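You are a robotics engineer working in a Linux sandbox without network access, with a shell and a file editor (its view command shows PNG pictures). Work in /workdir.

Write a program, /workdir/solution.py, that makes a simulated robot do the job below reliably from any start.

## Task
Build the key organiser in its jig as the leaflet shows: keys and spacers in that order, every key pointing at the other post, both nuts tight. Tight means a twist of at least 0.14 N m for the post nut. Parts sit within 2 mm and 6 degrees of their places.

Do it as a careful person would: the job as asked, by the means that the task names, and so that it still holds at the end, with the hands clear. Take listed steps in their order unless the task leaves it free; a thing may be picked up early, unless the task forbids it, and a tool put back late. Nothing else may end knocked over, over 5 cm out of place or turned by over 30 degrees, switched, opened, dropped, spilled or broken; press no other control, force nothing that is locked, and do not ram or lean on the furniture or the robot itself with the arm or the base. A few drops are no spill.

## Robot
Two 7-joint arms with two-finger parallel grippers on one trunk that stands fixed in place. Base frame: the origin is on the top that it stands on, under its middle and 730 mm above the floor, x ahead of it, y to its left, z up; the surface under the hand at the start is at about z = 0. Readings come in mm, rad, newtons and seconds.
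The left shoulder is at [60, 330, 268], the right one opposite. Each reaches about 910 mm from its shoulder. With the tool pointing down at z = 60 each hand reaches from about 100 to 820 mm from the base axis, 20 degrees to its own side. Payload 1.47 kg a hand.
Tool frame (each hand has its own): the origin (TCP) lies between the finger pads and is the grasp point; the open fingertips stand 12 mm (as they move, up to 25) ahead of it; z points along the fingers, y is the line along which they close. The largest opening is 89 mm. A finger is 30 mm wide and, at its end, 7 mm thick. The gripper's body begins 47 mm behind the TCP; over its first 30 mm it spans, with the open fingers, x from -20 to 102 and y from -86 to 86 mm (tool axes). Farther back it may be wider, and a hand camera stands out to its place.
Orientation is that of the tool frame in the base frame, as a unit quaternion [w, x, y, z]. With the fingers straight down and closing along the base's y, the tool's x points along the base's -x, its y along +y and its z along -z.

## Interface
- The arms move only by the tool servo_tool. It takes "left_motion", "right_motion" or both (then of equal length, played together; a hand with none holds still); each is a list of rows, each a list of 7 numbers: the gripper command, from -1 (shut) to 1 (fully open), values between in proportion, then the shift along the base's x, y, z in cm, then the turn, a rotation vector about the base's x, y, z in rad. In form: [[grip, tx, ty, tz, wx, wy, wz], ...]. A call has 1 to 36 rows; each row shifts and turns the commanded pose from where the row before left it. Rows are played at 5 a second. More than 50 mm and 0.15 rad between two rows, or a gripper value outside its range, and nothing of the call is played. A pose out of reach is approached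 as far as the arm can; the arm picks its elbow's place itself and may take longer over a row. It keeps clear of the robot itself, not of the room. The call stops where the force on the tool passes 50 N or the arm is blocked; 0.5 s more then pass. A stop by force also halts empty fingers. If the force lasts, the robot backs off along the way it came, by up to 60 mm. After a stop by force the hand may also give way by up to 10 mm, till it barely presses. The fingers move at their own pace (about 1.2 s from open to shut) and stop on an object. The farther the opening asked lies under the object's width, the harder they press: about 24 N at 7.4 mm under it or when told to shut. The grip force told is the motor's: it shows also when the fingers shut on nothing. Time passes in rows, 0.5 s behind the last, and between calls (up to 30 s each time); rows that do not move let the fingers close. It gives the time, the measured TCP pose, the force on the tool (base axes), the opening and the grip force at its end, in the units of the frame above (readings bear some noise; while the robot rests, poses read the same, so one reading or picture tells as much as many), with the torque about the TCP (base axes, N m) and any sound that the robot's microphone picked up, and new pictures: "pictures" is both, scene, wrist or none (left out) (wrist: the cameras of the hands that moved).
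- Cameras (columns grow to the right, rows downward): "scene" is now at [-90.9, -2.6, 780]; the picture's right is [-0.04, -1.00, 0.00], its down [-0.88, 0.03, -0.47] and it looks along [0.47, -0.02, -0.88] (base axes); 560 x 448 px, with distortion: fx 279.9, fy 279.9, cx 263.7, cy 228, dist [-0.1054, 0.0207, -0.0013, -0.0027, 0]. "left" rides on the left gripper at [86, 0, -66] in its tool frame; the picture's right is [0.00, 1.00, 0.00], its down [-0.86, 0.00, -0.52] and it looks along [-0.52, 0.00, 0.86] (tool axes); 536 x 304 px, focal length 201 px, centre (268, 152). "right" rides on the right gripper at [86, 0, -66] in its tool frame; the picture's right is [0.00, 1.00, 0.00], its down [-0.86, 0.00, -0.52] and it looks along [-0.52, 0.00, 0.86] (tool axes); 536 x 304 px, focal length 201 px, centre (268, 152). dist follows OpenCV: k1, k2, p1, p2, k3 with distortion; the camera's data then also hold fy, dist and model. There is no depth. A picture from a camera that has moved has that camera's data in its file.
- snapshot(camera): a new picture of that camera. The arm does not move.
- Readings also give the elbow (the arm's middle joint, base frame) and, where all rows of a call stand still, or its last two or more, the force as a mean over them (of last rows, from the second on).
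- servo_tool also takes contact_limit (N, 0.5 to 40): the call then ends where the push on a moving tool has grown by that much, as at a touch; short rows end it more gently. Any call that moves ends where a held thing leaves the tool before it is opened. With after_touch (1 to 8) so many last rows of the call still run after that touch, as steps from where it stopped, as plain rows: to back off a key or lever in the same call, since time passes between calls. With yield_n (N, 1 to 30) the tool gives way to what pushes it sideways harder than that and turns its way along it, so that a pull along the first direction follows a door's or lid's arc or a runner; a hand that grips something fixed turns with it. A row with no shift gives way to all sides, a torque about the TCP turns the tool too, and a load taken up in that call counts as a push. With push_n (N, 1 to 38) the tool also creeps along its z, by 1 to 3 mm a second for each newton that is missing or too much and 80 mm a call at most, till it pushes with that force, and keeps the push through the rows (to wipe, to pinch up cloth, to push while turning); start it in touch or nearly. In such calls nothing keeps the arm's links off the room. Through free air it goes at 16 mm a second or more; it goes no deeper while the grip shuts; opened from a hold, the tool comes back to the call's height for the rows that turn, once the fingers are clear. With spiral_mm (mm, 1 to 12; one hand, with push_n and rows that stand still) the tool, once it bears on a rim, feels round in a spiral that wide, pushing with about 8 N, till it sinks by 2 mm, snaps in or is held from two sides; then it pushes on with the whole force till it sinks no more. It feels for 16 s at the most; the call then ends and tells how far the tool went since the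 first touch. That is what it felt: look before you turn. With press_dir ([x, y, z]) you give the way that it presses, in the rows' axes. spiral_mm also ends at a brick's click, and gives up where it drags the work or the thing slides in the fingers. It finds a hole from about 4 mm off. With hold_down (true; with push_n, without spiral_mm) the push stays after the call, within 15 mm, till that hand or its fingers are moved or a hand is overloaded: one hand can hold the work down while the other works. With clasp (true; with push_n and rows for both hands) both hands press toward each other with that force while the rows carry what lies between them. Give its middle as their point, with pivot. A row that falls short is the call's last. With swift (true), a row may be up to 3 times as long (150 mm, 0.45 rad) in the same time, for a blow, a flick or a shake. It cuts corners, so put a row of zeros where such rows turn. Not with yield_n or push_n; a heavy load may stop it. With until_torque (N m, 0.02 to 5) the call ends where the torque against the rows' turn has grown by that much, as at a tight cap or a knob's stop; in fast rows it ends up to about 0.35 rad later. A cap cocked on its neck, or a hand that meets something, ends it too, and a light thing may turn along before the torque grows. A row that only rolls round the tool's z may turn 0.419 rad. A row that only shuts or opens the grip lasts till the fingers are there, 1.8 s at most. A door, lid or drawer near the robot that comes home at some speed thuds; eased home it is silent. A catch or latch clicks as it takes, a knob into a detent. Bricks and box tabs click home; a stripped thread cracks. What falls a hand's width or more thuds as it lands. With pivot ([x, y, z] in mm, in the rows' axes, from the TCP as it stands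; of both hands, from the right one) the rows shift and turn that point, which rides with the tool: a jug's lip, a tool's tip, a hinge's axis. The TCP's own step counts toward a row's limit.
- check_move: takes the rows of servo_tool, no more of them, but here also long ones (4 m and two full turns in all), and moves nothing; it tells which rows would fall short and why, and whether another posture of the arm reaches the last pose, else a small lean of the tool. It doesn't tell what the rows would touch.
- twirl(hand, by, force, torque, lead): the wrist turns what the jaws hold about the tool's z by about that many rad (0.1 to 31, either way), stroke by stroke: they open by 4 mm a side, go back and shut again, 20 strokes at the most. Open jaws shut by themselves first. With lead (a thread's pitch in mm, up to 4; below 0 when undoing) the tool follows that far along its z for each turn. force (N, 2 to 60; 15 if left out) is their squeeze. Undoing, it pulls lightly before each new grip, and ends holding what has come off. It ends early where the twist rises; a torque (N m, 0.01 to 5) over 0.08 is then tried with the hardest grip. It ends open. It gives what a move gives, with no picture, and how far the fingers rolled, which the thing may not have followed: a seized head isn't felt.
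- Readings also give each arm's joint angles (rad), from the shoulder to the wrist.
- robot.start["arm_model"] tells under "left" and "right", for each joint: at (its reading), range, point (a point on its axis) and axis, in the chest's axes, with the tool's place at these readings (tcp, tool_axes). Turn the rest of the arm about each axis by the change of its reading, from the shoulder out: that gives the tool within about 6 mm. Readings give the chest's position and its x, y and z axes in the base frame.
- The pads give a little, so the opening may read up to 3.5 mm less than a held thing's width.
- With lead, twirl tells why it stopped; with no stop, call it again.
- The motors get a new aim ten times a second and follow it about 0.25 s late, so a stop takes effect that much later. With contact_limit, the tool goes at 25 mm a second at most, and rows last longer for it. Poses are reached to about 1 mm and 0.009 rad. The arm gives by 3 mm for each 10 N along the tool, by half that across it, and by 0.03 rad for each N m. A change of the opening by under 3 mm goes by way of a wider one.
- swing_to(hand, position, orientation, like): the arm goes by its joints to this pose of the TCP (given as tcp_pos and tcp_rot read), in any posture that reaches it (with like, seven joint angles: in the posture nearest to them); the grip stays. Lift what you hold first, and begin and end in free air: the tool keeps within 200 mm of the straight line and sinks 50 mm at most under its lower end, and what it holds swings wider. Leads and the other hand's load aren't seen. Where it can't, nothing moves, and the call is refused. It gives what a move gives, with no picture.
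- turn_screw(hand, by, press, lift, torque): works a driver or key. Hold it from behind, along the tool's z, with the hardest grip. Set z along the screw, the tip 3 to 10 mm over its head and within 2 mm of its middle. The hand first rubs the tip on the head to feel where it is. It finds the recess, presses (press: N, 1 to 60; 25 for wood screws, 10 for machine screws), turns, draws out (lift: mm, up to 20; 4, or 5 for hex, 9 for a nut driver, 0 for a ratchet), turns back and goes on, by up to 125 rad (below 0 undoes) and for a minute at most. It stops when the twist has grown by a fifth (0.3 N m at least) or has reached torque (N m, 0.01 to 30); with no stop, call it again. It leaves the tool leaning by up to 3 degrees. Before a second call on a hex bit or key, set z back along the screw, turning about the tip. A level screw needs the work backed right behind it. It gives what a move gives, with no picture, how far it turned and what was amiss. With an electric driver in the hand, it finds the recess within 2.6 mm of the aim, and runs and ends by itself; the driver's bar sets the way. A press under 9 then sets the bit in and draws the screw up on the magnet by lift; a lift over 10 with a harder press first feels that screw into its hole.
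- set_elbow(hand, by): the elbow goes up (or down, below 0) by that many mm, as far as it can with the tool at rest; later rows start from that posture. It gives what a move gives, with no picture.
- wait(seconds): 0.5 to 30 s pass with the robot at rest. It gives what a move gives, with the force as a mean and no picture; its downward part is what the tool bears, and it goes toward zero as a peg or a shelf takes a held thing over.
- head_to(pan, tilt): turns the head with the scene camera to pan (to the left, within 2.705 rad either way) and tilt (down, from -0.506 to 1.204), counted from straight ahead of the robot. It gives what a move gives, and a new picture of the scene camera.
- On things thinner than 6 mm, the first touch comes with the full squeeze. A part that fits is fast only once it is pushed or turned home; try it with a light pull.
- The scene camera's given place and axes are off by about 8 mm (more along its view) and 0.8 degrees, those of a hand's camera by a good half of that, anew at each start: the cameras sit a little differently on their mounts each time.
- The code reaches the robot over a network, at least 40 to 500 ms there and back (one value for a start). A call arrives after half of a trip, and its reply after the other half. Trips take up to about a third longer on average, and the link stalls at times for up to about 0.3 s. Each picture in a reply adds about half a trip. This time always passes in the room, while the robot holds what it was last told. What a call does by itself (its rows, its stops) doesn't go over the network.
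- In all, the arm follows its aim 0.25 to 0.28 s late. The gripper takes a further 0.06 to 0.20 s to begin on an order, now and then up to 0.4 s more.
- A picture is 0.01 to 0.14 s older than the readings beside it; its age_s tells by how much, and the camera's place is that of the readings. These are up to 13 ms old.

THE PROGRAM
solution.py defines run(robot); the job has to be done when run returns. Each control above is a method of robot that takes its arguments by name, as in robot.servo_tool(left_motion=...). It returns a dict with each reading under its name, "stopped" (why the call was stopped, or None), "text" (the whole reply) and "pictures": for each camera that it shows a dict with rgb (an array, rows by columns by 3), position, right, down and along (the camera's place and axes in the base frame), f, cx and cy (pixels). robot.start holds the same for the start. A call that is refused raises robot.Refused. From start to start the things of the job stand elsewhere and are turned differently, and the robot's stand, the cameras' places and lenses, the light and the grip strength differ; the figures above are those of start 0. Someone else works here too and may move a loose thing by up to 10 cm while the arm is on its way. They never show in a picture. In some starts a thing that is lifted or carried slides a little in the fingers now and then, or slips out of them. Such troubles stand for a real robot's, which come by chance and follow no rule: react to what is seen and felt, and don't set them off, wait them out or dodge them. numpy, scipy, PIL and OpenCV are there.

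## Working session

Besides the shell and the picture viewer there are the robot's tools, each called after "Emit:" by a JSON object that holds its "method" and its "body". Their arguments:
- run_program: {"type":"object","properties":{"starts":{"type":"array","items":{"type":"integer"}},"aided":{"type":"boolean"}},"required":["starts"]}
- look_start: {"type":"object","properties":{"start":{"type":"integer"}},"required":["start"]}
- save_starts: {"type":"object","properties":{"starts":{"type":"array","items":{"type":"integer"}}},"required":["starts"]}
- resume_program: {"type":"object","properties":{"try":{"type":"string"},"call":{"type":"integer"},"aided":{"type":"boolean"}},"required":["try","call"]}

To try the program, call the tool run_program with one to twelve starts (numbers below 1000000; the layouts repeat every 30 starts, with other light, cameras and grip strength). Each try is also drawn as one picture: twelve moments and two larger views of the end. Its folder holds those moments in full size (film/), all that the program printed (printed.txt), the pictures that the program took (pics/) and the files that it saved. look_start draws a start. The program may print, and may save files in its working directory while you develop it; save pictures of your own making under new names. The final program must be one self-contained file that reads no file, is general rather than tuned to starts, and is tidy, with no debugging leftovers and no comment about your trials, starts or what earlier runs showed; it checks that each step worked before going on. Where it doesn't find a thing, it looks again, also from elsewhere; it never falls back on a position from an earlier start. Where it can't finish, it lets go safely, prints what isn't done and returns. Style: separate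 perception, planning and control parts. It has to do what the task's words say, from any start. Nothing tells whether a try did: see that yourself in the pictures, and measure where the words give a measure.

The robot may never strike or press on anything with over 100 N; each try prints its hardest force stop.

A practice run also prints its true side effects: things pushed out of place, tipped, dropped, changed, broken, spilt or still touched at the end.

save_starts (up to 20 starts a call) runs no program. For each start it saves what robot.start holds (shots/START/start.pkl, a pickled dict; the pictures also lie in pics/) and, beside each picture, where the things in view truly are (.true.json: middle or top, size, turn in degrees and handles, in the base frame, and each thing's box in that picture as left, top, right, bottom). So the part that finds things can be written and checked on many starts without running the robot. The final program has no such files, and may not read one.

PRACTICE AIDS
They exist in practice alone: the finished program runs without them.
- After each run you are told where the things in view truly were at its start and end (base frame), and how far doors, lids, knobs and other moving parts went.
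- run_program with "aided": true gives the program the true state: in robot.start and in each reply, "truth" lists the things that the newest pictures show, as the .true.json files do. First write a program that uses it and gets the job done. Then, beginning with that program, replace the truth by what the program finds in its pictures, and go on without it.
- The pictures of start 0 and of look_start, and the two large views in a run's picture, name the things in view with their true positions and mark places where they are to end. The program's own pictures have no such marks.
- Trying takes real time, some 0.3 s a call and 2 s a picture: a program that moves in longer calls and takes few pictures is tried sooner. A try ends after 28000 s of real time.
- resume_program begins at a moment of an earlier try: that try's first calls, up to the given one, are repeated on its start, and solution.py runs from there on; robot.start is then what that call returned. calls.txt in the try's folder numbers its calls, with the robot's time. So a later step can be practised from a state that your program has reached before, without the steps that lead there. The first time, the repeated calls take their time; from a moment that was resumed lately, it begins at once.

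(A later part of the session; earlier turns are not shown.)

```bash
cd /workdir; ls runs/012_start2; cut -c1-250 runs/012_start2/log.txt | grep -v "find_parts"
```

```text
calls.txt
film
film.png
log.txt
pics
pics.pkl
printed.txt
solution.py
[  32.2] finish True 0.15 [-0.23  0.21  1.03 -0.16  0.12 -0.52] [350.03  45.6   14.43] 0.04 [226, 146, 164, 107, 106, 158, 184, 110] (0s)
[  32.2] find_jig [345.39  46.24  68.63] 89.99 (0s)
[  69.0] finish True 0.15 [-1.61 -5.7   1.02  0.12 -0.27 -0.33] [349.26  45.95  15.89] 0.09 [209, 151, 185, 117, 116, 159, 190, 110] (0s)
[  69.0] find_jig [344.65  46.42  70.09] 90.07 (0s)
[ 103.3] measure_flat #19 red key [410.32 343.12  24.29] -90.22 up 1.0 score 0.78 [] (0s)
[ 111.1] shut_on True 24.9 [410.6 342.8  46.1] 90 0 [0.  0.2 0. ] (2s)
[ 116.0] measure_held #21 key expected [-0.29  0.   21.81] 0.06 seen [ 0.57 -0.25 21.81] 0.43 score 0.49 w 24.9 tool [344.4  74.1 108.2] [('house key', [15.2, -0.6, 21.2], -90.0, 0)] (0s)
[ 133.8] find_post True [ 0.1   0.36 -2.33] [ 0.6 -0.7  0.1] (16s)
[ 136.7]   STOP left stopped in row 10 (left hand): the force on the tool changed by as much as was asked; the commanded pose now lies on the row's line, as far along as t [345.8  75.2  64.2] [-0.6  0.5  1.3]
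[ 138.7]   STOP left stopped in row 2 (left hand): the force on the tool changed by as much as was asked; the commanded pose now lies on the row's line, as far along as th [346.1  75.2  64.2] [-0.1  0.2  0.4]
[ 141.1]   STOP left stopped in row 2 (left hand): the force on the tool changed by as much as was asked; the commanded pose now lies on the row's line, as far along as th [345.9  75.3  64.2] [-0.1  0.9  0.5]
[ 143.2]   STOP left stopped in row 2 (left hand): the force on the tool changed by as much as was asked; the commanded pose now lies on the row's line, as far along as th [345.9  74.9  64.2] [ 0.2 -0.2  0.3]
[ 145.5]   STOP left stopped in row 2 (left hand): the force on the tool changed by as much as was asked; the commanded pose now lies on the row's line, as far along as th [345.9  74.8  64.2] [-0.3  0.7 -0.1]
[ 146.4] slide_down 2.56 [0.  0.8 1. ] (13s)
[ 149.5] measure_on_post #22 key height -1.0 score 0.42 red [('house key', [346.0, 60.0, 41.0], -90.0, 0)] (0s)
[ 151.1] measure_key_turn #23 1.0 score 1.06 (0s)
[ 151.1] PRINT done: red key on the far post (layer 1)
[ 159.7] measure_flat #24 spacer [ 409.08 -143.96   25.72] 0.0 up 1.0 score 0.36 [('key spacer', [410.0, -144.0, 25.0], -90.0, 0)] (0s)
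[ 170.6] shut_on True 22.8 [ 409.3 -143.6   47.6] -90 0 [ 0.3 -0.1 -0.9] (2s)
[ 174.8] measure_held #26 spacer expected [-0.43 -0.   21.88] 89.84 seen [ 0.12 -0.14 21.88] 89.84 score 0.43 w 22.8 tool [344.5  13.4 110.1] [('key spacer', [-0.5, 0.4, 23.1], -90.0, 1)] (0s)
[ 187.3] find_post True [-0.59  0.22 -2.97] [ 0.   0.4 -0.3] (10s)
[ 190.0] slide_down 1.13 [-1.6 -1.2  4.4] (3s)
[ 192.6] measure_on_post #27 spacer height -1.0 score 0.61 black [('house key', [345.0, 60.0, 41.0], -90.0, 0), ('key space', [345.0, 15.0, 41.0], -90.0, 0)] (0s)
[ 192.6] PRINT done: spacer on the post by the ring (layer 1)
[ 202.2] measure_nut #28+3 [ 159.99 -153.21    5.9 ] [0. 0. 1.] score 0.32 False -0.28 None [('post nut', [160.0, -153.0, 5.0], -165.0, 0)] (0s)
[ 210.2]   TEXT right hand out of reach, approached as far as the arm can: row 1 (row 1: the arm would meet the robot's body; short by 10.0 mm and 0.0 rad)
[ 211.1]   TEXT right hand out of reach, approached as far as the arm can: row 1 (row 1: the arm would meet the robot's body; short by 10.0 mm and 0.0 rad)
[ 212.0]   TEXT right hand out of reach, approached as far as the arm can: row 1 (row 1: the arm would meet the robot's body; short by 10.0 mm and 0.0 rad)
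[ 212.9]   TEXT right hand out of reach, approached as far as the arm can: row 1 (row 1: the arm would meet the robot's body; short by 10.0 mm and 0.0 rad)
[ 213.8]   TEXT right hand out of reach, approached as far as the arm can: row 1 (row 1: the arm would meet the robot's body; short by 10.0 mm and 0.0 rad)
[ 214.6]   TEXT right hand out of reach, approached as far as the arm can: row 1 (row 1: the arm would meet the robot's body; short by 10.0 mm and 0.0 rad)
[ 215.5]   TEXT right hand out of reach, approached as far as the arm can: row 1 (row 1: the arm would meet the robot's body; short by 10.0 mm and 0.0 rad)
[ 216.4]   TEXT right hand out of reach, approached as far as the arm can: row 1 (row 1: the arm would meet the robot's body; short by 10.0 mm and 0.0 rad)
[ 217.9] shut_on False 0.2 [ 160.8 -153.5   45.2] -90 0 [ 0.3 -0.5  0.5] (2s)
[ 219.4] PRINT nut on the post by the ring (layer 7): the fingers did not get it
[ 230.1] measure_nut #31+3 [ 160.04 -153.23    5.9 ] [0. 0. 1.] score 0.34 False -0.25 None [('post nut', [160.0, -153.0, 5.0], -165.0, 0)] (0s)
[ 241.4] shut_on True 19.3 [ 160.  -153.2   28.6] -90 0 [-0.1 -0.4 -0.8] (2s)
[ 245.9] measure_held #34 nut expected [-0.15  0.   22.7 ] 90.0 seen [ 1.92 -0.08 22.7 ] 90.0 score 0.2 w 19.3 tool [343.9  14.5 113.7] [('post nut', [0.5, 0.1, 22.7], -162.0, 0)] (0s)
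[ 249.9]   STOP right stopped in row 6 (right hand): the force on the tool changed by as much as was asked; the commanded pose now lies on the row's line, as far along as t [449.7  45.9  43.2] [-0.3  0.3  0.7]
[ 252.3] PRINT done: nut on the post by the ring (layer 7)
[ 261.4] measure_nut #35+3 [ 194.98 -223.73   10.65] [1.   0.04 0.  ] score 0.22 True None None [('post nut', [194.0, -224.0, 10.0], 90.0, 90)] (0s)
[ 261.4] PRINT nut on the far post (layer 7): the right hand can't get at it
[ 273.1] measure_nut #38+3 [ 194.95 -223.78   10.65] [1.   0.03 0.  ] score 0.24 True None None [('post nut', [194.0, -224.0, 10.0], 90.0, 90)] (0s)
[ 273.1] PRINT nut on the far post (layer 7): the right hand can't get at it
[ 294.7] measure_nut #41+4 [ 195.68 -228.99    9.15] [0.99 0.14 0.  ] score 0.23 True None None [('post nut', [194.0, -224.0, 10.0], 90.0, 90)] (0s)
[ 294.7] PRINT nut on the far post (layer 7): the left hand can't get at it
[ 311.9] measure_nut #45+3 [ 194.63 -223.91   10.65] [1.   0.02 0.  ] score 0.24 True None None [('post nut', [194.0, -224.0, 10.0], 90.0, 90)] (0s)
[ 327.2] shut_on True 19.9 [ 186.7 -223.8   33.7] -179 -12 [-0.8 -0.3 -0.3] (1s)
[ 336.8]   STOP right stopped in row 5 (right hand): the force on the tool changed by as much as was asked; the commanded pose now lies on the row's line, as far along as t [266.9 -58.4  48.6] [ 0.7 -0.6  0.7]
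[ 339.1] set_down -12 [12.61  0.   20.86] [267.1 -57.6 114. ] -26 (10s)
[ 349.8] measure_nut #48+4 [258.4  -54.76  25.65] [ 0.83 -0.55 -0.  ] score 0.32 False -0.17 None [('post nut', [260.0, -55.0, 25.0], -116.0, 90)] (0s)
[ 364.4] shut_on True 20.1 [269.3 -62.   44.6] -214 -12 [0.9 0.4 0.7] (2s)
[ 375.3]   STOP right stopped in row 5 (right hand): the force on the tool changed by as much as was asked; the commanded pose now lies on the row's line, as far along as t [253.1 -59.6  39.7] [ 0.1  1.  -0.5]
[ 377.7] set_down 64 [-8.76  0.   21.3 ] [252.6 -59.3 114.3] -23 (11s)
[ 387.9] measure_nut #52+4 [238.22 -53.48  20.9 ] [0. 0. 1.] score 0.54 False -0.24 None [('post nut', [239.0, -53.0, 20.0], 68.0, 0)] (0s)
[ 397.7] shut_on True 20.1 [238.4 -53.1  43.8] -90 0 [-1.3 -0.7  0.7] (2s)
[ 401.5] measure_held #56 nut expected [-0.44 -0.   22.9 ] 90.0 seen [ 0.08 -0.33 22.9 ] 90.0 score 0.31 w 20.1 tool [344.4  78.2 114.4] [('post nut', [-0.2, -0.4, 23.4], 68.0, 0)] (0s)
[ 405.5]   STOP right stopped in row 6 (right hand): the force on the tool changed by as much as was asked; the commanded pose now lies on the row's line, as far along as t [448.8  86.7  44. ] [-0.5  0.7 -0.2]
[ 407.9] PRINT done: nut on the far post (layer 7)
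[ 415.5] END real 451.37
```

```bash
cd /workdir; for s in 25 26; do echo == $s; cut -c1-230 runs/012_start$s/log.txt | grep -v "find_parts\|measure_flat\|find_jig\|measure_on_post"; done
```

```text
== 25
[  33.6] finish True 0.14 [ 0.81  0.41 -2.3  -0.02 -0.37 -0.3 ] [349.95 -53.74  14.3 ] 0.15 [241, 161, 180, 115, 109, 178, 181, 116] (0s)
[  70.7] finish True 0.15 [-1.35  1.55 -0.06  0.1   0.08  0.36] [349.57 -54.18  15.69] 0.06 [254, 167, 168, 112, 115, 165, 176, 106] (0s)
[ 130.7] shut_on True 25.0 [409.9 243.9  47.1] 90 0 [0.  0.3 0.5] (2s)
[ 135.2] measure_held #24 key expected [ 0.32 -0.   22.45] 0.08 seen [ 1.32  0.12 22.45] 0.56 score 0.51 w 25.0 tool [345.7 -23.5 108.7] [('house key', [15.6, -0.1, 22.7], -90.0, 0)] (0s)
[ 145.6] find_post True [-0.05  0.34 -2.13] [0.1 0.  0.2] (8s)
[ 148.5]   STOP left stopped in row 10 (left hand): the force on the tool changed by as much as was asked; the commanded pose now lies on the row's line, as far along as t [345.6 -23.9  64. ] [-0.1  0.2  1.1]
[ 148.5] slide_down 1.85 [-0.1  0.2  1.1] (3s)
[ 152.8] measure_key_turn #26 0.5 score 1.1 (0s)
[ 152.8] PRINT done: red key on the far post (layer 1)
[ 169.7] shut_on True 22.9 [ 410.3 -244.1   48.6] -90 0 [-0.5 -0.5 -1.1] (1s)
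[ 173.7] measure_held #29 spacer expected [ 0.32 -0.   22.35] 90.0 seen [ 0.83 -0.04 22.35] 90.0 score 0.49 w 22.9 tool [345.1 -85.9 110.9] [('key spacer', [0.9, -0.1, 23.9], -90.0, 0)] (0s)
[ 184.8] find_post True [-0.84 -0.08 -3.14] [-0.4 -0.6 -0.3] (9s)
[ 187.8]   STOP right stopped in row 10 (right hand): the force on the tool changed by as much as was asked; the commanded pose now lies on the row's line, as far along as  [344.5 -86.1  64.6] [ 0.1 -0.1  0.3]
[ 187.8] slide_down 1.16 [ 0.1 -0.1  0.3] (3s)
[ 190.8] PRINT done: spacer on the post by the ring (layer 1)
[ 198.7] measure_nut #31+3 [ 235.84 -250.32   20.7 ] [0. 0. 1.] score 0.52 False -0.42 None [('post nut', [236.0, -250.0, 20.0], -66.0, 0)] (0s)
[ 213.5] shut_on True 20.2 [ 235.6 -250.9   43.9] -90 0 [ 0.3 -0.4  0.9] (1s)
[ 217.4] measure_held #34 nut expected [ 0.61  0.   23.2 ] 90.0 seen [ 2.45 -0.12 23.2 ] 90.0 score 0.21 w 19.5 tool [346.  -87.1 114.7] [('post nut', [1.0, 0.0, 23.7], -65.0, 0)] (0s)
[ 221.2]   STOP right stopped in row 6 (right hand): the force on the tool changed by as much as was asked; the commanded pose now lies on the row's line, as far along as t [449.3 -53.6  43.9] [-0.2  1.   0.3]
[ 223.5] PRINT done: nut on the post by the ring (layer 7)
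[ 226.1]   STOP right stopped in row 10 (right hand): the arm was blocked (arm near the robot's body); the commanded pose is now the measured one [ 217.7 -290.   112. ] [-0.5  0.2 -0.5]
[ 226.1] PRINT nut on the far post (layer 7): the right hand did not arrive (stopped in row 10 (right hand): the arm was blocked (arm near the robot's body); the commanded pose is now the measured one)
[ 235.7] measure_nut #35+3 [ 166.58 -292.23    5.7 ] [ 0. -0. -1.] score 0.64 False None 1.34 [('post nut', [167.0, -292.0, 5.0], 67.0, 180)] (0s)
[ 255.9] shut_on True 19.1 [ 178.6 -292.2   27.5] 0 60 [ 1.3 -0.1 -1. ] (2s)
[ 263.4]   STOP right stopped in row 5 (right hand): the force on the tool changed by as much as was asked; the commanded pose now lies on the row's line, as far along as t [221.5  52.4  43.8] [-0.8  0.5  0.6]
[ 265.7] set_down -20 [-12.87  -0.    21.31] [221.1  51.5 113.8] -16 (8s)
[ 275.9] measure_nut #38+4 [237.85  50.8   25.45] [ 0.95 -0.32 -0.  ] score 0.31 False -0.16 None [('post nut', [240.0, 50.0, 25.0], 72.0, 90)] (0s)
[ 294.2] shut_on True 20.2 [250.9  46.5  44.3] -199 -12 [-0.4  0.4 -0.1] (1s)
[ 307.7] set_down 64 [-9.49  0.   21.31] [253.5  49.3 113.6] 15 (12s)
[ 318.0] measure_nut #42+4 [238.89  46.31  20.7 ] [0. 0. 1.] score 0.53 False -0.28 None [('post nut', [239.0, 47.0, 20.0], -75.0, 0)] (0s)
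[ 326.9] shut_on True 19.9 [238.4  46.3  44.3] -90 0 [-0.2  0.3  0.6] (2s)
[ 330.4] measure_held #46 nut expected [ 0.01  0.   23.6 ] 89.84 seen [-5.95 -0.17 23.6 ] 89.84 score 0.2 w 19.9 tool [344.7 -22.1 114.2] [('post nut', [0.1, 0.2, 24.2], -75.0, 0)] (0s)
[ 334.3]   STOP right stopped in row 6 (right hand): the force on the tool changed by as much as was asked; the commanded pose now lies on the row's line, as far along as t [449.2 -13.1  44. ] [0.5 0.1 0.1]
[ 336.6] PRINT done: nut on the far post (layer 7)
[ 341.9] END real 382.2
== 26
[  37.3] finish True 0.16 [ -2.09  -2.25 -11.56   0.12  -0.01  -0.29] [ 349.83 -130.17   14.51] 0.04 [209, 157, 161, 95, 110, 158, 170, 101] (0s)
[  71.9] finish True 0.12 [-0.01 -0.74 -3.74  0.04  0.1  -0.07] [ 350.22 -104.68   15.66] 0.01 [246, 161, 182, 122, 111, 165, 198, 103] (0s)
[ 113.5] shut_on True 24.5 [409.4 192.3  46.4] 89 0 [ 0.1  0.7 -0.6] (1s)
[ 117.8] measure_held #22 key expected [-0.43 -0.   22.4 ] -0.11 seen [-0.14  0.43 22.4 ] -0.76 score 0.55 w 24.5 tool [341.8 -78.6 110.5] [('house key', [14.3, -0.1, 21.6], -88.0, 0)] (0s)
[ 129.5] find_post True [ 0.52 -0.54 -2.99] [ 1.6  0.2 -0.1] (10s)
[ 132.1] slide_down 1.59 [ 0.7 -0.1  1.6] (3s)
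[ 136.4] measure_key_turn #24 1.0 score 1.08 (0s)
[ 136.4] PRINT done: red key on the far post (layer 1)
[ 139.5] PRINT spacer on the post by the ring (layer 1): the left hand did not arrive (out of reach)
[ 156.3] shut_on True 22.9 [ 409.5 -349.3   48.5] -90 0 [-0.1  0.2  0.1] (1s)
[ 160.2] measure_held #27 spacer expected [ 0.28  0.   22.57] 90.0 seen [ 0.43  0.02 22.57] 90.0 score 0.53 w 22.9 tool [ 343.4 -136.9  110.3] [('key spacer', [1.0, -0.4, 23.3], -90.0, 1)] (0s)
[ 171.2] find_post True [ 0.1   0.15 -2.42] [ 0.2  0.2 -0.8] (10s)
[ 174.1]   STOP right stopped in row 10 (right hand): the force on the tool changed by as much as was asked; the commanded pose now lies on the row's line, as far along as  [ 345.4 -136.5   65. ] [-0.6 -0.6  0. ]
[ 174.1] slide_down 1.38 [-0.6 -0.6  0. ] (3s)
[ 176.9] PRINT done: spacer on the post by the ring (layer 1)
[ 184.6] measure_nut #29+3 [ 252.8  -397.57   20.7 ] [0. 0. 1.] score 0.57 False -0.35 None [('post nut', [252.0, -397.0, 20.0], -11.0, 0)] (0s)
[ 194.1] shut_on True 19.6 [ 252.5 -397.7   43. ] -90 0 [ 0.7 -0.5  0.3] (1s)
[ 198.4] measure_held #32 nut expected [ 0.09  0.   22.3 ] 89.92 seen [ 1.75  0.27 22.3 ] 89.92 score 0.18 w 19.6 tool [ 346.  -138.4  113. ] [('post nut', [0.4, 0.1, 23.0], -11.0, 0)] (0s)
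[ 202.2]   STOP right stopped in row 6 (right hand): the force on the tool changed by as much as was asked; the commanded pose now lies on the row's line, as far along as t [ 451.8 -103.7   43. ] [ 0.5 -0.8 -0.5]
[ 204.4] PRINT done: nut on the post by the ring (layer 7)
[ 212.2] measure_nut #33+3 [ 213.84 -294.52   20.7 ] [0. 0. 1.] score 0.5 False -0.39 None [('post nut', [213.0, -294.0, 20.0], 12.0, 0)] (0s)
[ 238.4] shut_on True 19.5 [ 214.2 -289.2   44.2] -90 -12 [0.2 0.3 0. ] (1s)
[ 245.1]   STOP right stopped in row 5 (right hand): the force on the tool changed by as much as was asked; the commanded pose now lies on the row's line, as far along as t [234.2  17.7  44.1] [-0.4  0.4  0.7]
[ 247.2] set_down -12 [-0.28 -0.   24.09] [236.4  17.3 115.3] -17 (7s)
[ 256.9] measure_nut #36+4 [239.4   15.81  20.7 ] [0. 0. 1.] score 0.54 False -0.25 None [('post nut', [239.0, 16.0, 20.0], 86.0, 0)] (0s)
[ 267.1] shut_on True 19.4 [239.2  16.2  43.3] -90 0 [ 0.3  1.  -0.7] (1s)
[ 271.0] measure_held #40 nut expected [-0.26  0.   22.6 ] 90.0 seen [ 1.53  0.02 22.6 ] 90.0 score 0.16 w 19.4 tool [347.9 -72.6 112.9] [('post nut', [-0.4, 0.0, 22.9], 87.0, 0)] (0s)
[ 274.6]   STOP right stopped in row 6 (right hand): the force on the tool changed by as much as was asked; the commanded pose now lies on the row's line, as far along as t [451.3 -63.   43.3] [-0.1  0.2 -0.1]
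[ 276.8] PRINT done: nut on the far post (layer 7)
[ 283.1] END real 342.44
```

```bash
cd /workdir && cat dev/build.sh && wc -l src/* && cat src/a_geometry.py src/b_views.py
```

```text
#!/bin/bash
# build.sh [final | extra.py]
cd /workdir
if [ "$1" = final ]; then cat src/[a-g]_*.py > solution.py; else cat src/[a-g]_*.py src/z_debug.py $1 > solution.py; fi
python -m py_compile solution.py && wc -l solution.py
  190 src/a_geometry.py
  205 src/b_views.py
   97 src/c_outlines.py
  217 src/d_parts.py
  262 src/e_planning.py
  191 src/f_control.py
  313 src/g_job.py
   59 src/z_debug.py
 1534 total
"""Build the key organiser in its jig: five keys, five spacers, the cover and two nuts.

Lengths are in mm and angles in degrees, in the robot's base frame unless a name says otherwise.
The file has five parts: geometry and the kit, perception, planning, control, and the job itself.
"""
from dataclasses import dataclass, replace
from functools import cached_property
from itertools import islice, product

import cv2
import numpy as np
from scipy import ndimage
from scipy.optimize import least_squares
from scipy.spatial.transform import Rotation


# ======================================================================================
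# Geometry and the kit
# ======================================================================================

UP = np.array([0.0, 0.0, 1.0])
POINTING_DOWN = np.diag([-1.0, 1.0, -1.0])


class Failure(Exception):
    """A step that could not be done."""


def vec(*numbers):
    return np.array(numbers, float)


def length(vectors):
    return np.linalg.norm(vectors, axis=-1)


def unit(vectors):
    return vectors / np.maximum(length(vectors), 1e-9)[..., None]


def wrap(angle, period=360.0):
    return (angle + period / 2) % period - period / 2


def turn(axis, angle):
    return Rotation.from_euler(axis, angle, degrees=True).as_matrix()


def heading(vector):
    return float(np.degrees(np.arctan2(vector[1], vector[0])))


def toward(angle):
    return turn("z", angle)[:, 0]


def angle_between(a, b):
    return np.degrees(np.arccos(np.clip(np.sum(unit(a) * unit(b), axis=-1), -1, 1)))


def at_height(point, z):
    return vec(point[0], point[1], z)


def plane_points(xs, ys, z=0.0):
    x, y = np.meshgrid(xs, ys, indexing="ij")
    return np.stack([x, y, np.full_like(x, z, dtype=float)], axis=-1)


def tool_axes(yaw, pitch):
    """Fingers down; a positive pitch leans the wrist toward the yaw's heading and lifts the camera."""
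    return turn("z", yaw) @ turn("y", pitch) @ POINTING_DOWN


class Pose:
    """A frame: its origin, and its axes as columns."""

    def __init__(self, origin=(0, 0, 0), axes=np.eye(3)):
        self.origin = np.array(origin, float)
        self.axes = np.array(axes, float)

    @classmethod
    def level(cls, origin, yaw):
        return cls(origin, turn("z", yaw))

    def __matmul__(self, other):
        return Pose(self.place(other.origin), self.axes @ other.axes)

    def place(self, points):
        return np.asarray(points, float) @ self.axes.T + self.origin

    def local(self, points):
        return (np.asarray(points, float) - self.origin) @ self.axes

    def inverse(self):
        return Pose(-self.origin @ self.axes, self.axes.T)

    def shifted(self, shift):
        return Pose(self.origin + shift, self.axes)

    @property
    def yaw(self):
        return heading(self.axes[:, 0])


@dataclass
class Prism:
    """An outline in a part's own frame, with its outward normals, drawn out from one height to another."""
    points: np.ndarray
    normals: np.ndarray
    low: float
    high: float
    hollow: bool = False
    radius: float = 0.0

    @classmethod
    def round(cls, x, radius, low, high, span=(0, 360), hollow=False):
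        count = max(10, int(np.radians(span[1] - span[0]) * radius / 1.6))
        angles = np.radians(span[0] + (span[1] - span[0]) * (np.arange(count) + 0.5) / count)
        normals = np.stack([np.cos(angles), np.sin(angles), 0 * angles], axis=1)
        return cls(vec(x, 0, 0) + radius * normals, normals, low, high, hollow, radius)

    @classmethod
    def straight(cls, x0, x1, y, low, high):
        xs = np.linspace(x0, x1, int((x1 - x0) / 1.6) + 1)
        points = np.stack([xs, np.full_like(xs, y), 0 * xs], axis=1)
        return cls(points, np.tile(vec(0, np.sign(y), 0), (len(xs), 1)), low, high)


@dataclass(eq=False)
class Kind:
    """A sort of part. Its frame lies in the middle of what is gripped, with x along its length."""
    name: str
    width: float
    height: float
    hole: float
    shape: list
    extent: tuple
    period: float = 0.0


@dataclass(eq=False)
class Part:
    """A part as it was seen."""
    kind: Kind
    colour: str
    pose: Pose
    score: float = 0.0
    doubtful: bool = False

    @property
    def name(self):
        return f"{self.colour} key" if self.kind is KEY else self.kind.name

    @property
    def spine(self):
        """Points along its middle line."""
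        low, high = self.kind.extent
        half = self.kind.width / 2
        return self.pose.place([(x, 0, 0) for x in np.arange(min(low + half, 0), max(high - half, 0) + 8, 8)])


MAT_HALF = vec(150, 350)
MAT_HEIGHT = 15.0
GRID_PITCH = 25.0
POST_GAP = 64.0
POST_LENGTH = 30.8
BACK_HEIGHT = 23.4
LAYER = 4.0
THREAD_LEAD = 0.7

STRAP = ([Prism.straight(-34, 34, side, -1.7, 1.7) for side in (-16, 16)]
         + [Prism.round(34, 16, -1.7, 1.7, (-85, 85)), Prism.round(-34, 16, -1.7, 1.7, (95, 265))])
KEY_HEAD = [Prism.round(0, 12.5, -1.6, 1.6, (28, 332)), Prism.round(-3, 2.6, -2, 2, hollow=True)]
KEY_SPINE = [Prism.straight(15, 37, 4.5, -1, 1)]

KEY = Kind("key", 25.0, LAYER, -3.0, KEY_HEAD + KEY_SPINE, (-12.5, 42.0), 360.0)
SPACER = Kind("spacer", 23.0, LAYER, 0.0,
              [Prism.round(0, 11.8, -1.6, 1.6), Prism.round(0, 2.6, -2, 2, hollow=True)], (-11.5, 11.5))
COVER = Kind("cover", 32.0, LAYER, 0.0,
             STRAP + [Prism.round(x, 2.6, -2, 2, hollow=True) for x in (-32, 32)], (-50.0, 50.0), 180.0)
NUT = Kind("nut", 19.5, 10.0, 0.0, [Prism.round(0, 9.85, -4.5, 4.5)], (-9.75, 9.75))

# The jig's frame lies midway between the tops of the posts, with x away from the ring.
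BACK_SHAPE = [Prism(rim.points, rim.normals, -POST_LENGTH, -POST_LENGTH) for rim in STRAP]
POSTS_SHAPE = [Prism.round(x, 1.9, -7.5, -1.1) for x in (-POST_GAP / 2, POST_GAP / 2)]
JIG_EXTENT = ((-112, 66), (-27, 27))

# The leaflet's steps, from the bottom up: the key, and whether it goes on the post by the ring.
LEAFLET = (("red", False), ("blue", True), ("yellow", False), ("green", True), ("white", False))


# ======================================================================================
# Perception: pictures, the mat and the cameras' mounts
# ======================================================================================

CAMERA_IN_TOOL = vec(86, 0, -66)


def finger_reach(opening):
    """How far the fingertips stand ahead of the TCP."""
    return float(np.interp(opening, (0, 8, 25, 33, 40, 60, 89), (24.4, 25.2, 25.2, 24.8, 24.3, 21.2, 12.3)))


def remap(image, pixels, interpolation=cv2.INTER_LINEAR):
    """The image's values at pixels given in an array of any shape."""
    flat = pixels.reshape(-1, 2).astype(np.float32)
    padded = np.concatenate([flat, np.zeros((-len(flat) % 1024, 2), np.float32)]).reshape(-1, 1024, 2)
    if not len(padded):
        return np.zeros(pixels.shape[:-1] + image.shape[2:], image.dtype)
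    values = cv2.remap(image, padded, None, interpolation, borderMode=cv2.BORDER_CONSTANT)
    return values.reshape(-1, *image.shape[2:])[:len(flat)].reshape(pixels.shape[:-1] + image.shape[2:])


class Mount:
    """How a camera truly sits, against the place that it reports."""

    def __init__(self):
        self.pose = Pose()


class View:
    """One picture, with the geometry to look up points of the room in it."""

    def __init__(self, picture, mount=None, tool=None, opening=None):
        self.rgb = picture["rgb"].astype(np.float32)
        left, _, right = np.linalg.svd(np.stack([picture[axis] for axis in ("right", "down", "along")], axis=1))
        self.reported = Pose(picture["position"], left @ right)
        self.focal = vec(picture["f"], picture.get("fy", picture["f"]))
        self.middle = vec(picture["cx"], picture["cy"]) - 0.5
        self.distortion = picture.get("dist")
        self.mount = mount or Mount()
        self.tool, self.opening = tool, opening
        self.smooth = cv2.GaussianBlur(self.rgb, (0, 0), 0.8)
        red, green, blue = np.moveaxis(self.smooth, -1, 0)
        self.green = ((green > 1.15 * red) & (green > 0.95 * blue) & (green > 18)).astype(np.float32)
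        self.clear = self._clear_of_fingers()
        on_mat = self.green * self.clear > 0
        self.mat_colour = np.median(self.rgb[on_mat], axis=0) if on_mat.sum() > 500 else vec(65, 92, 80)

    @property
    def pose(self):
        return self.reported @ self.mount.pose

    @cached_property
    def tones(self):
        """The picture with the mat's own hue damped, so that shadows on it count for little."""
        hue = unit(self.mat_colour)
        return (self.rgb - 0.7 * (self.rgb @ hue)[..., None] * hue).astype(np.float32)

    @cached_property
    def slopes(self):
        """The squares and the product of the tones' slopes along the rows and the columns."""
        down, right = np.gradient(cv2.GaussianBlur(self.tones, (0, 0), 0.9), axis=(0, 1))
        return np.stack([(a * b).sum(axis=2) for a, b in ((right, right), (right, down), (down, down))], axis=2)

    def project(self, points):
        local = self.pose.local(points)
        flat = local[..., :2] / np.maximum(local[..., 2:], 1.0)
        square = np.sum(flat * flat, axis=-1, keepdims=True)
        if self.distortion is not None:
            flat = flat * (1 + self.distortion[0] * square + self.distortion[1] * square ** 2)
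        return np.where((local[..., 2:] > 1) & (square < 9), flat * self.focal + self.middle, -1000.0)

    def on_plane(self, pixels, z):
        pose = self.pose
        rays = np.concatenate([(pixels - self.middle) / self.focal, np.ones_like(pixels[..., :1])], -1) @ pose.axes.T
        return pose.origin + rays * ((z - pose.origin[2]) / rays[..., 2:])

    def sees(self, pixels):
        return remap(self.clear, pixels) > 0.99

    def colour_at(self, points):
        """The middling colour at those of the points that are in sight."""
        pixels = self.project(points)
        seen = self.sees(pixels)
        return np.median(remap(self.smooth, pixels[seen]), axis=0) if seen.mean() > 0.4 else None

    def _clear_of_fingers(self):
        clear = np.zeros(self.rgb.shape[:2], np.float32)
        clear[3:-3, 3:-3] = 1
        if self.tool is not None:
            inner, tip = self.opening / 2 - 2, finger_reach(self.opening)
            for side in (-1, 1):
                corners = [(x, side * y, tip + z) for x in (-17, 17)
                           for y, z in ((inner, 3), (inner + 14, 3), (inner, -70), (inner + 44, -70))]
                hull = cv2.convexHull(self.project(self.tool.place(corners)).round().astype(np.int32))
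                cv2.fillConvexPoly(clear, hull, 0)
        return clear


def find_mat(views, yaws):
    """The pose of the rectangle that best covers what the views show green."""
    cell = 2.0
    xs, ys = np.arange(-100, 800, cell), np.arange(-750, 750, cell)
    best = (-np.inf, None)
    for yaw in yaws:
        points = plane_points(xs, ys, MAT_HEIGHT) @ turn("z", yaw).T
        votes = np.zeros(points.shape[:2], np.float32)
        for view in views:
            pixels = view.project(points)
            near = length(points - view.pose.origin) < 2.2 * (view.pose.origin[2] - MAT_HEIGHT)
            votes += (1.5 * remap(view.green, pixels) - 0.5) * view.sees(pixels) * near
        cover = cv2.blur(votes, tuple(int(size) | 1 for size in 2 * MAT_HALF[::-1] / cell))
        place = np.unravel_index(cover.argmax(), cover.shape)
        best = max(best, (cover[place], Pose.level(points[place], yaw)), key=lambda entry: entry[0])
    return best[1] if best[0] > 0.15 else None


class Calibration:
    """Finds a hand camera's mount from the mat's grid, seen with the hand turned in several ways."""

    LINES = (np.arange(-5, 6), np.arange(-13, 14))

    def __init__(self, mount, mat):
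        self.mount, self.guess, self.mat = mount, mat, mat
        self.views, self.sightings = [], []
        self.numbers = np.zeros(10 + sum(map(len, self.LINES)))
        self.scatter = np.inf

    def add(self, view):
        self.views.append(view)
        self.sightings.append(self._sight_lines(view, 12.0, 3.5))
        self._solve()
        self.sightings[-1] = self._sight_lines(view, 0.0, 2.0)
        self._solve()

    def finish(self):
        self.sightings = [self._sight_lines(view, 0.0, 1.5) for view in self.views]
        self._solve()
        return self.scatter < 0.3 and sum(len(pixels) > 25 for pixels, _, _ in self.sightings) >= 4

    def _sight_lines(self, view, common_reach, own_reach):
        """Where the pieces of grid line show: their pixels, the lines' numbers, and pixels per mm."""
        step, margin = 0.25, 3.0
        across = np.arange(-(common_reach + own_reach + margin), common_reach + own_reach + margin + 0.01, step)
        brightness = np.log(view.rgb.mean(axis=2) + 5)
        found = []
        for axis in (0, 1):
            line, piece = np.meshgrid(self.LINES[axis], self.LINES[1 - axis][:-1] + 0.5, indexing="ij")
            index = (line - line.min() + axis * len(self.LINES[0])).ravel()
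            normal, along = self.mat.axes[:, axis], self.mat.axes[:, 1 - axis]
            middles = (self.mat.origin + np.outer(GRID_PITCH * line.ravel() + self.numbers[10 + index], normal)
                       + np.outer(GRID_PITCH * piece.ravel(), along))
            pixels = view.project(middles)
            scale = np.abs(np.sum((view.project(middles + normal) - pixels)
                                  * perpendicular(view.project(middles + along) - pixels), axis=1))
            keep = view.sees(pixels) & (scale > 0.65)
            middles, index, scale = middles[keep], index[keep], scale[keep]
            pixels = view.project(middles[:, None, None] + across[:, None, None] * normal
                                  + np.linspace(-8, 8, 9)[:, None] * along)
            on_mat = remap(view.green * view.clear, pixels).min(axis=2) > 0.99
            on_mat = ndimage.minimum_filter1d(on_mat, int(2 * margin / step), axis=1)
            profile = remap(brightness, pixels, cv2.INTER_CUBIC).mean(axis=2)
            fine, coarse = (ndimage.gaussian_filter1d(profile, width / step, axis=1) for width in (0.6, 1.5))
            ridge = (fine - coarse) * on_mat
            together = np.clip(ridge, -0.02, 0.02).sum(axis=0) - 1e3 * (np.abs(across) > common_reach + 0.01)
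            near = np.abs(across - across[together.argmax()]) <= own_reach
            place, strength = peaks(ridge[:, near])
            good = (strength > 0.004) & on_mat[:, near].all(axis=1)
            shift = across[near][0] + step * place
            found.append((view.project(middles + shift[:, None] * normal)[good], index[good], scale[good]))
        return [np.concatenate(parts) for parts in zip(*found)]

    def _solve(self):
        spread = np.r_[[5] * 3, [0.7] * 3, 30, 30, 2, 3, [0.3] * (len(self.numbers) - 10)]
        nominal = GRID_PITCH * np.concatenate(self.LINES)

        def misses(numbers):
            self.mount.pose = Pose(numbers[:3], Rotation.from_rotvec(numbers[3:6], degrees=True).as_matrix())
            self.mat = Pose.level(self.guess.origin + numbers[6:9], self.guess.yaw + numbers[9])
            parts = []
            for view, (pixels, index, scale) in zip(self.views, self.sightings):
                local = self.mat.local(view.on_plane(pixels, self.mat.origin[2]))
                value = np.where(index < len(self.LINES[0]), local[:, 0], local[:, 1])
                parts.append((value - nominal[index] - numbers[10 + index]) * scale)
            return np.concatenate(parts)

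        self.numbers = least_squares(lambda numbers: np.r_[misses(numbers), 0.3 * numbers / spread], self.numbers,
                                     loss="soft_l1", f_scale=0.3, max_nfev=25).x
        remaining = misses(self.numbers)
        self.scatter = np.median(np.abs(remaining)) if len(remaining) else np.inf


def perpendicular(directions):
    return unit(np.stack([-directions[..., 1], directions[..., 0]], axis=-1))


def peaks(curves):
    """Each row's highest point, between the samples, and its height; a peak at an end counts for nothing."""
    rows, top = np.arange(len(curves)), curves.argmax(axis=1)
    inner = np.clip(top, 1, curves.shape[1] - 2)
    before, at, after = (curves[rows, inner + offset] for offset in (-1, 0, 1))
    place = inner + np.clip(0.5 * (before - after) / np.minimum(before - 2 * at + after, -1e-9), -1, 1)
    return place, np.where(top == inner, at, 0.0)
```

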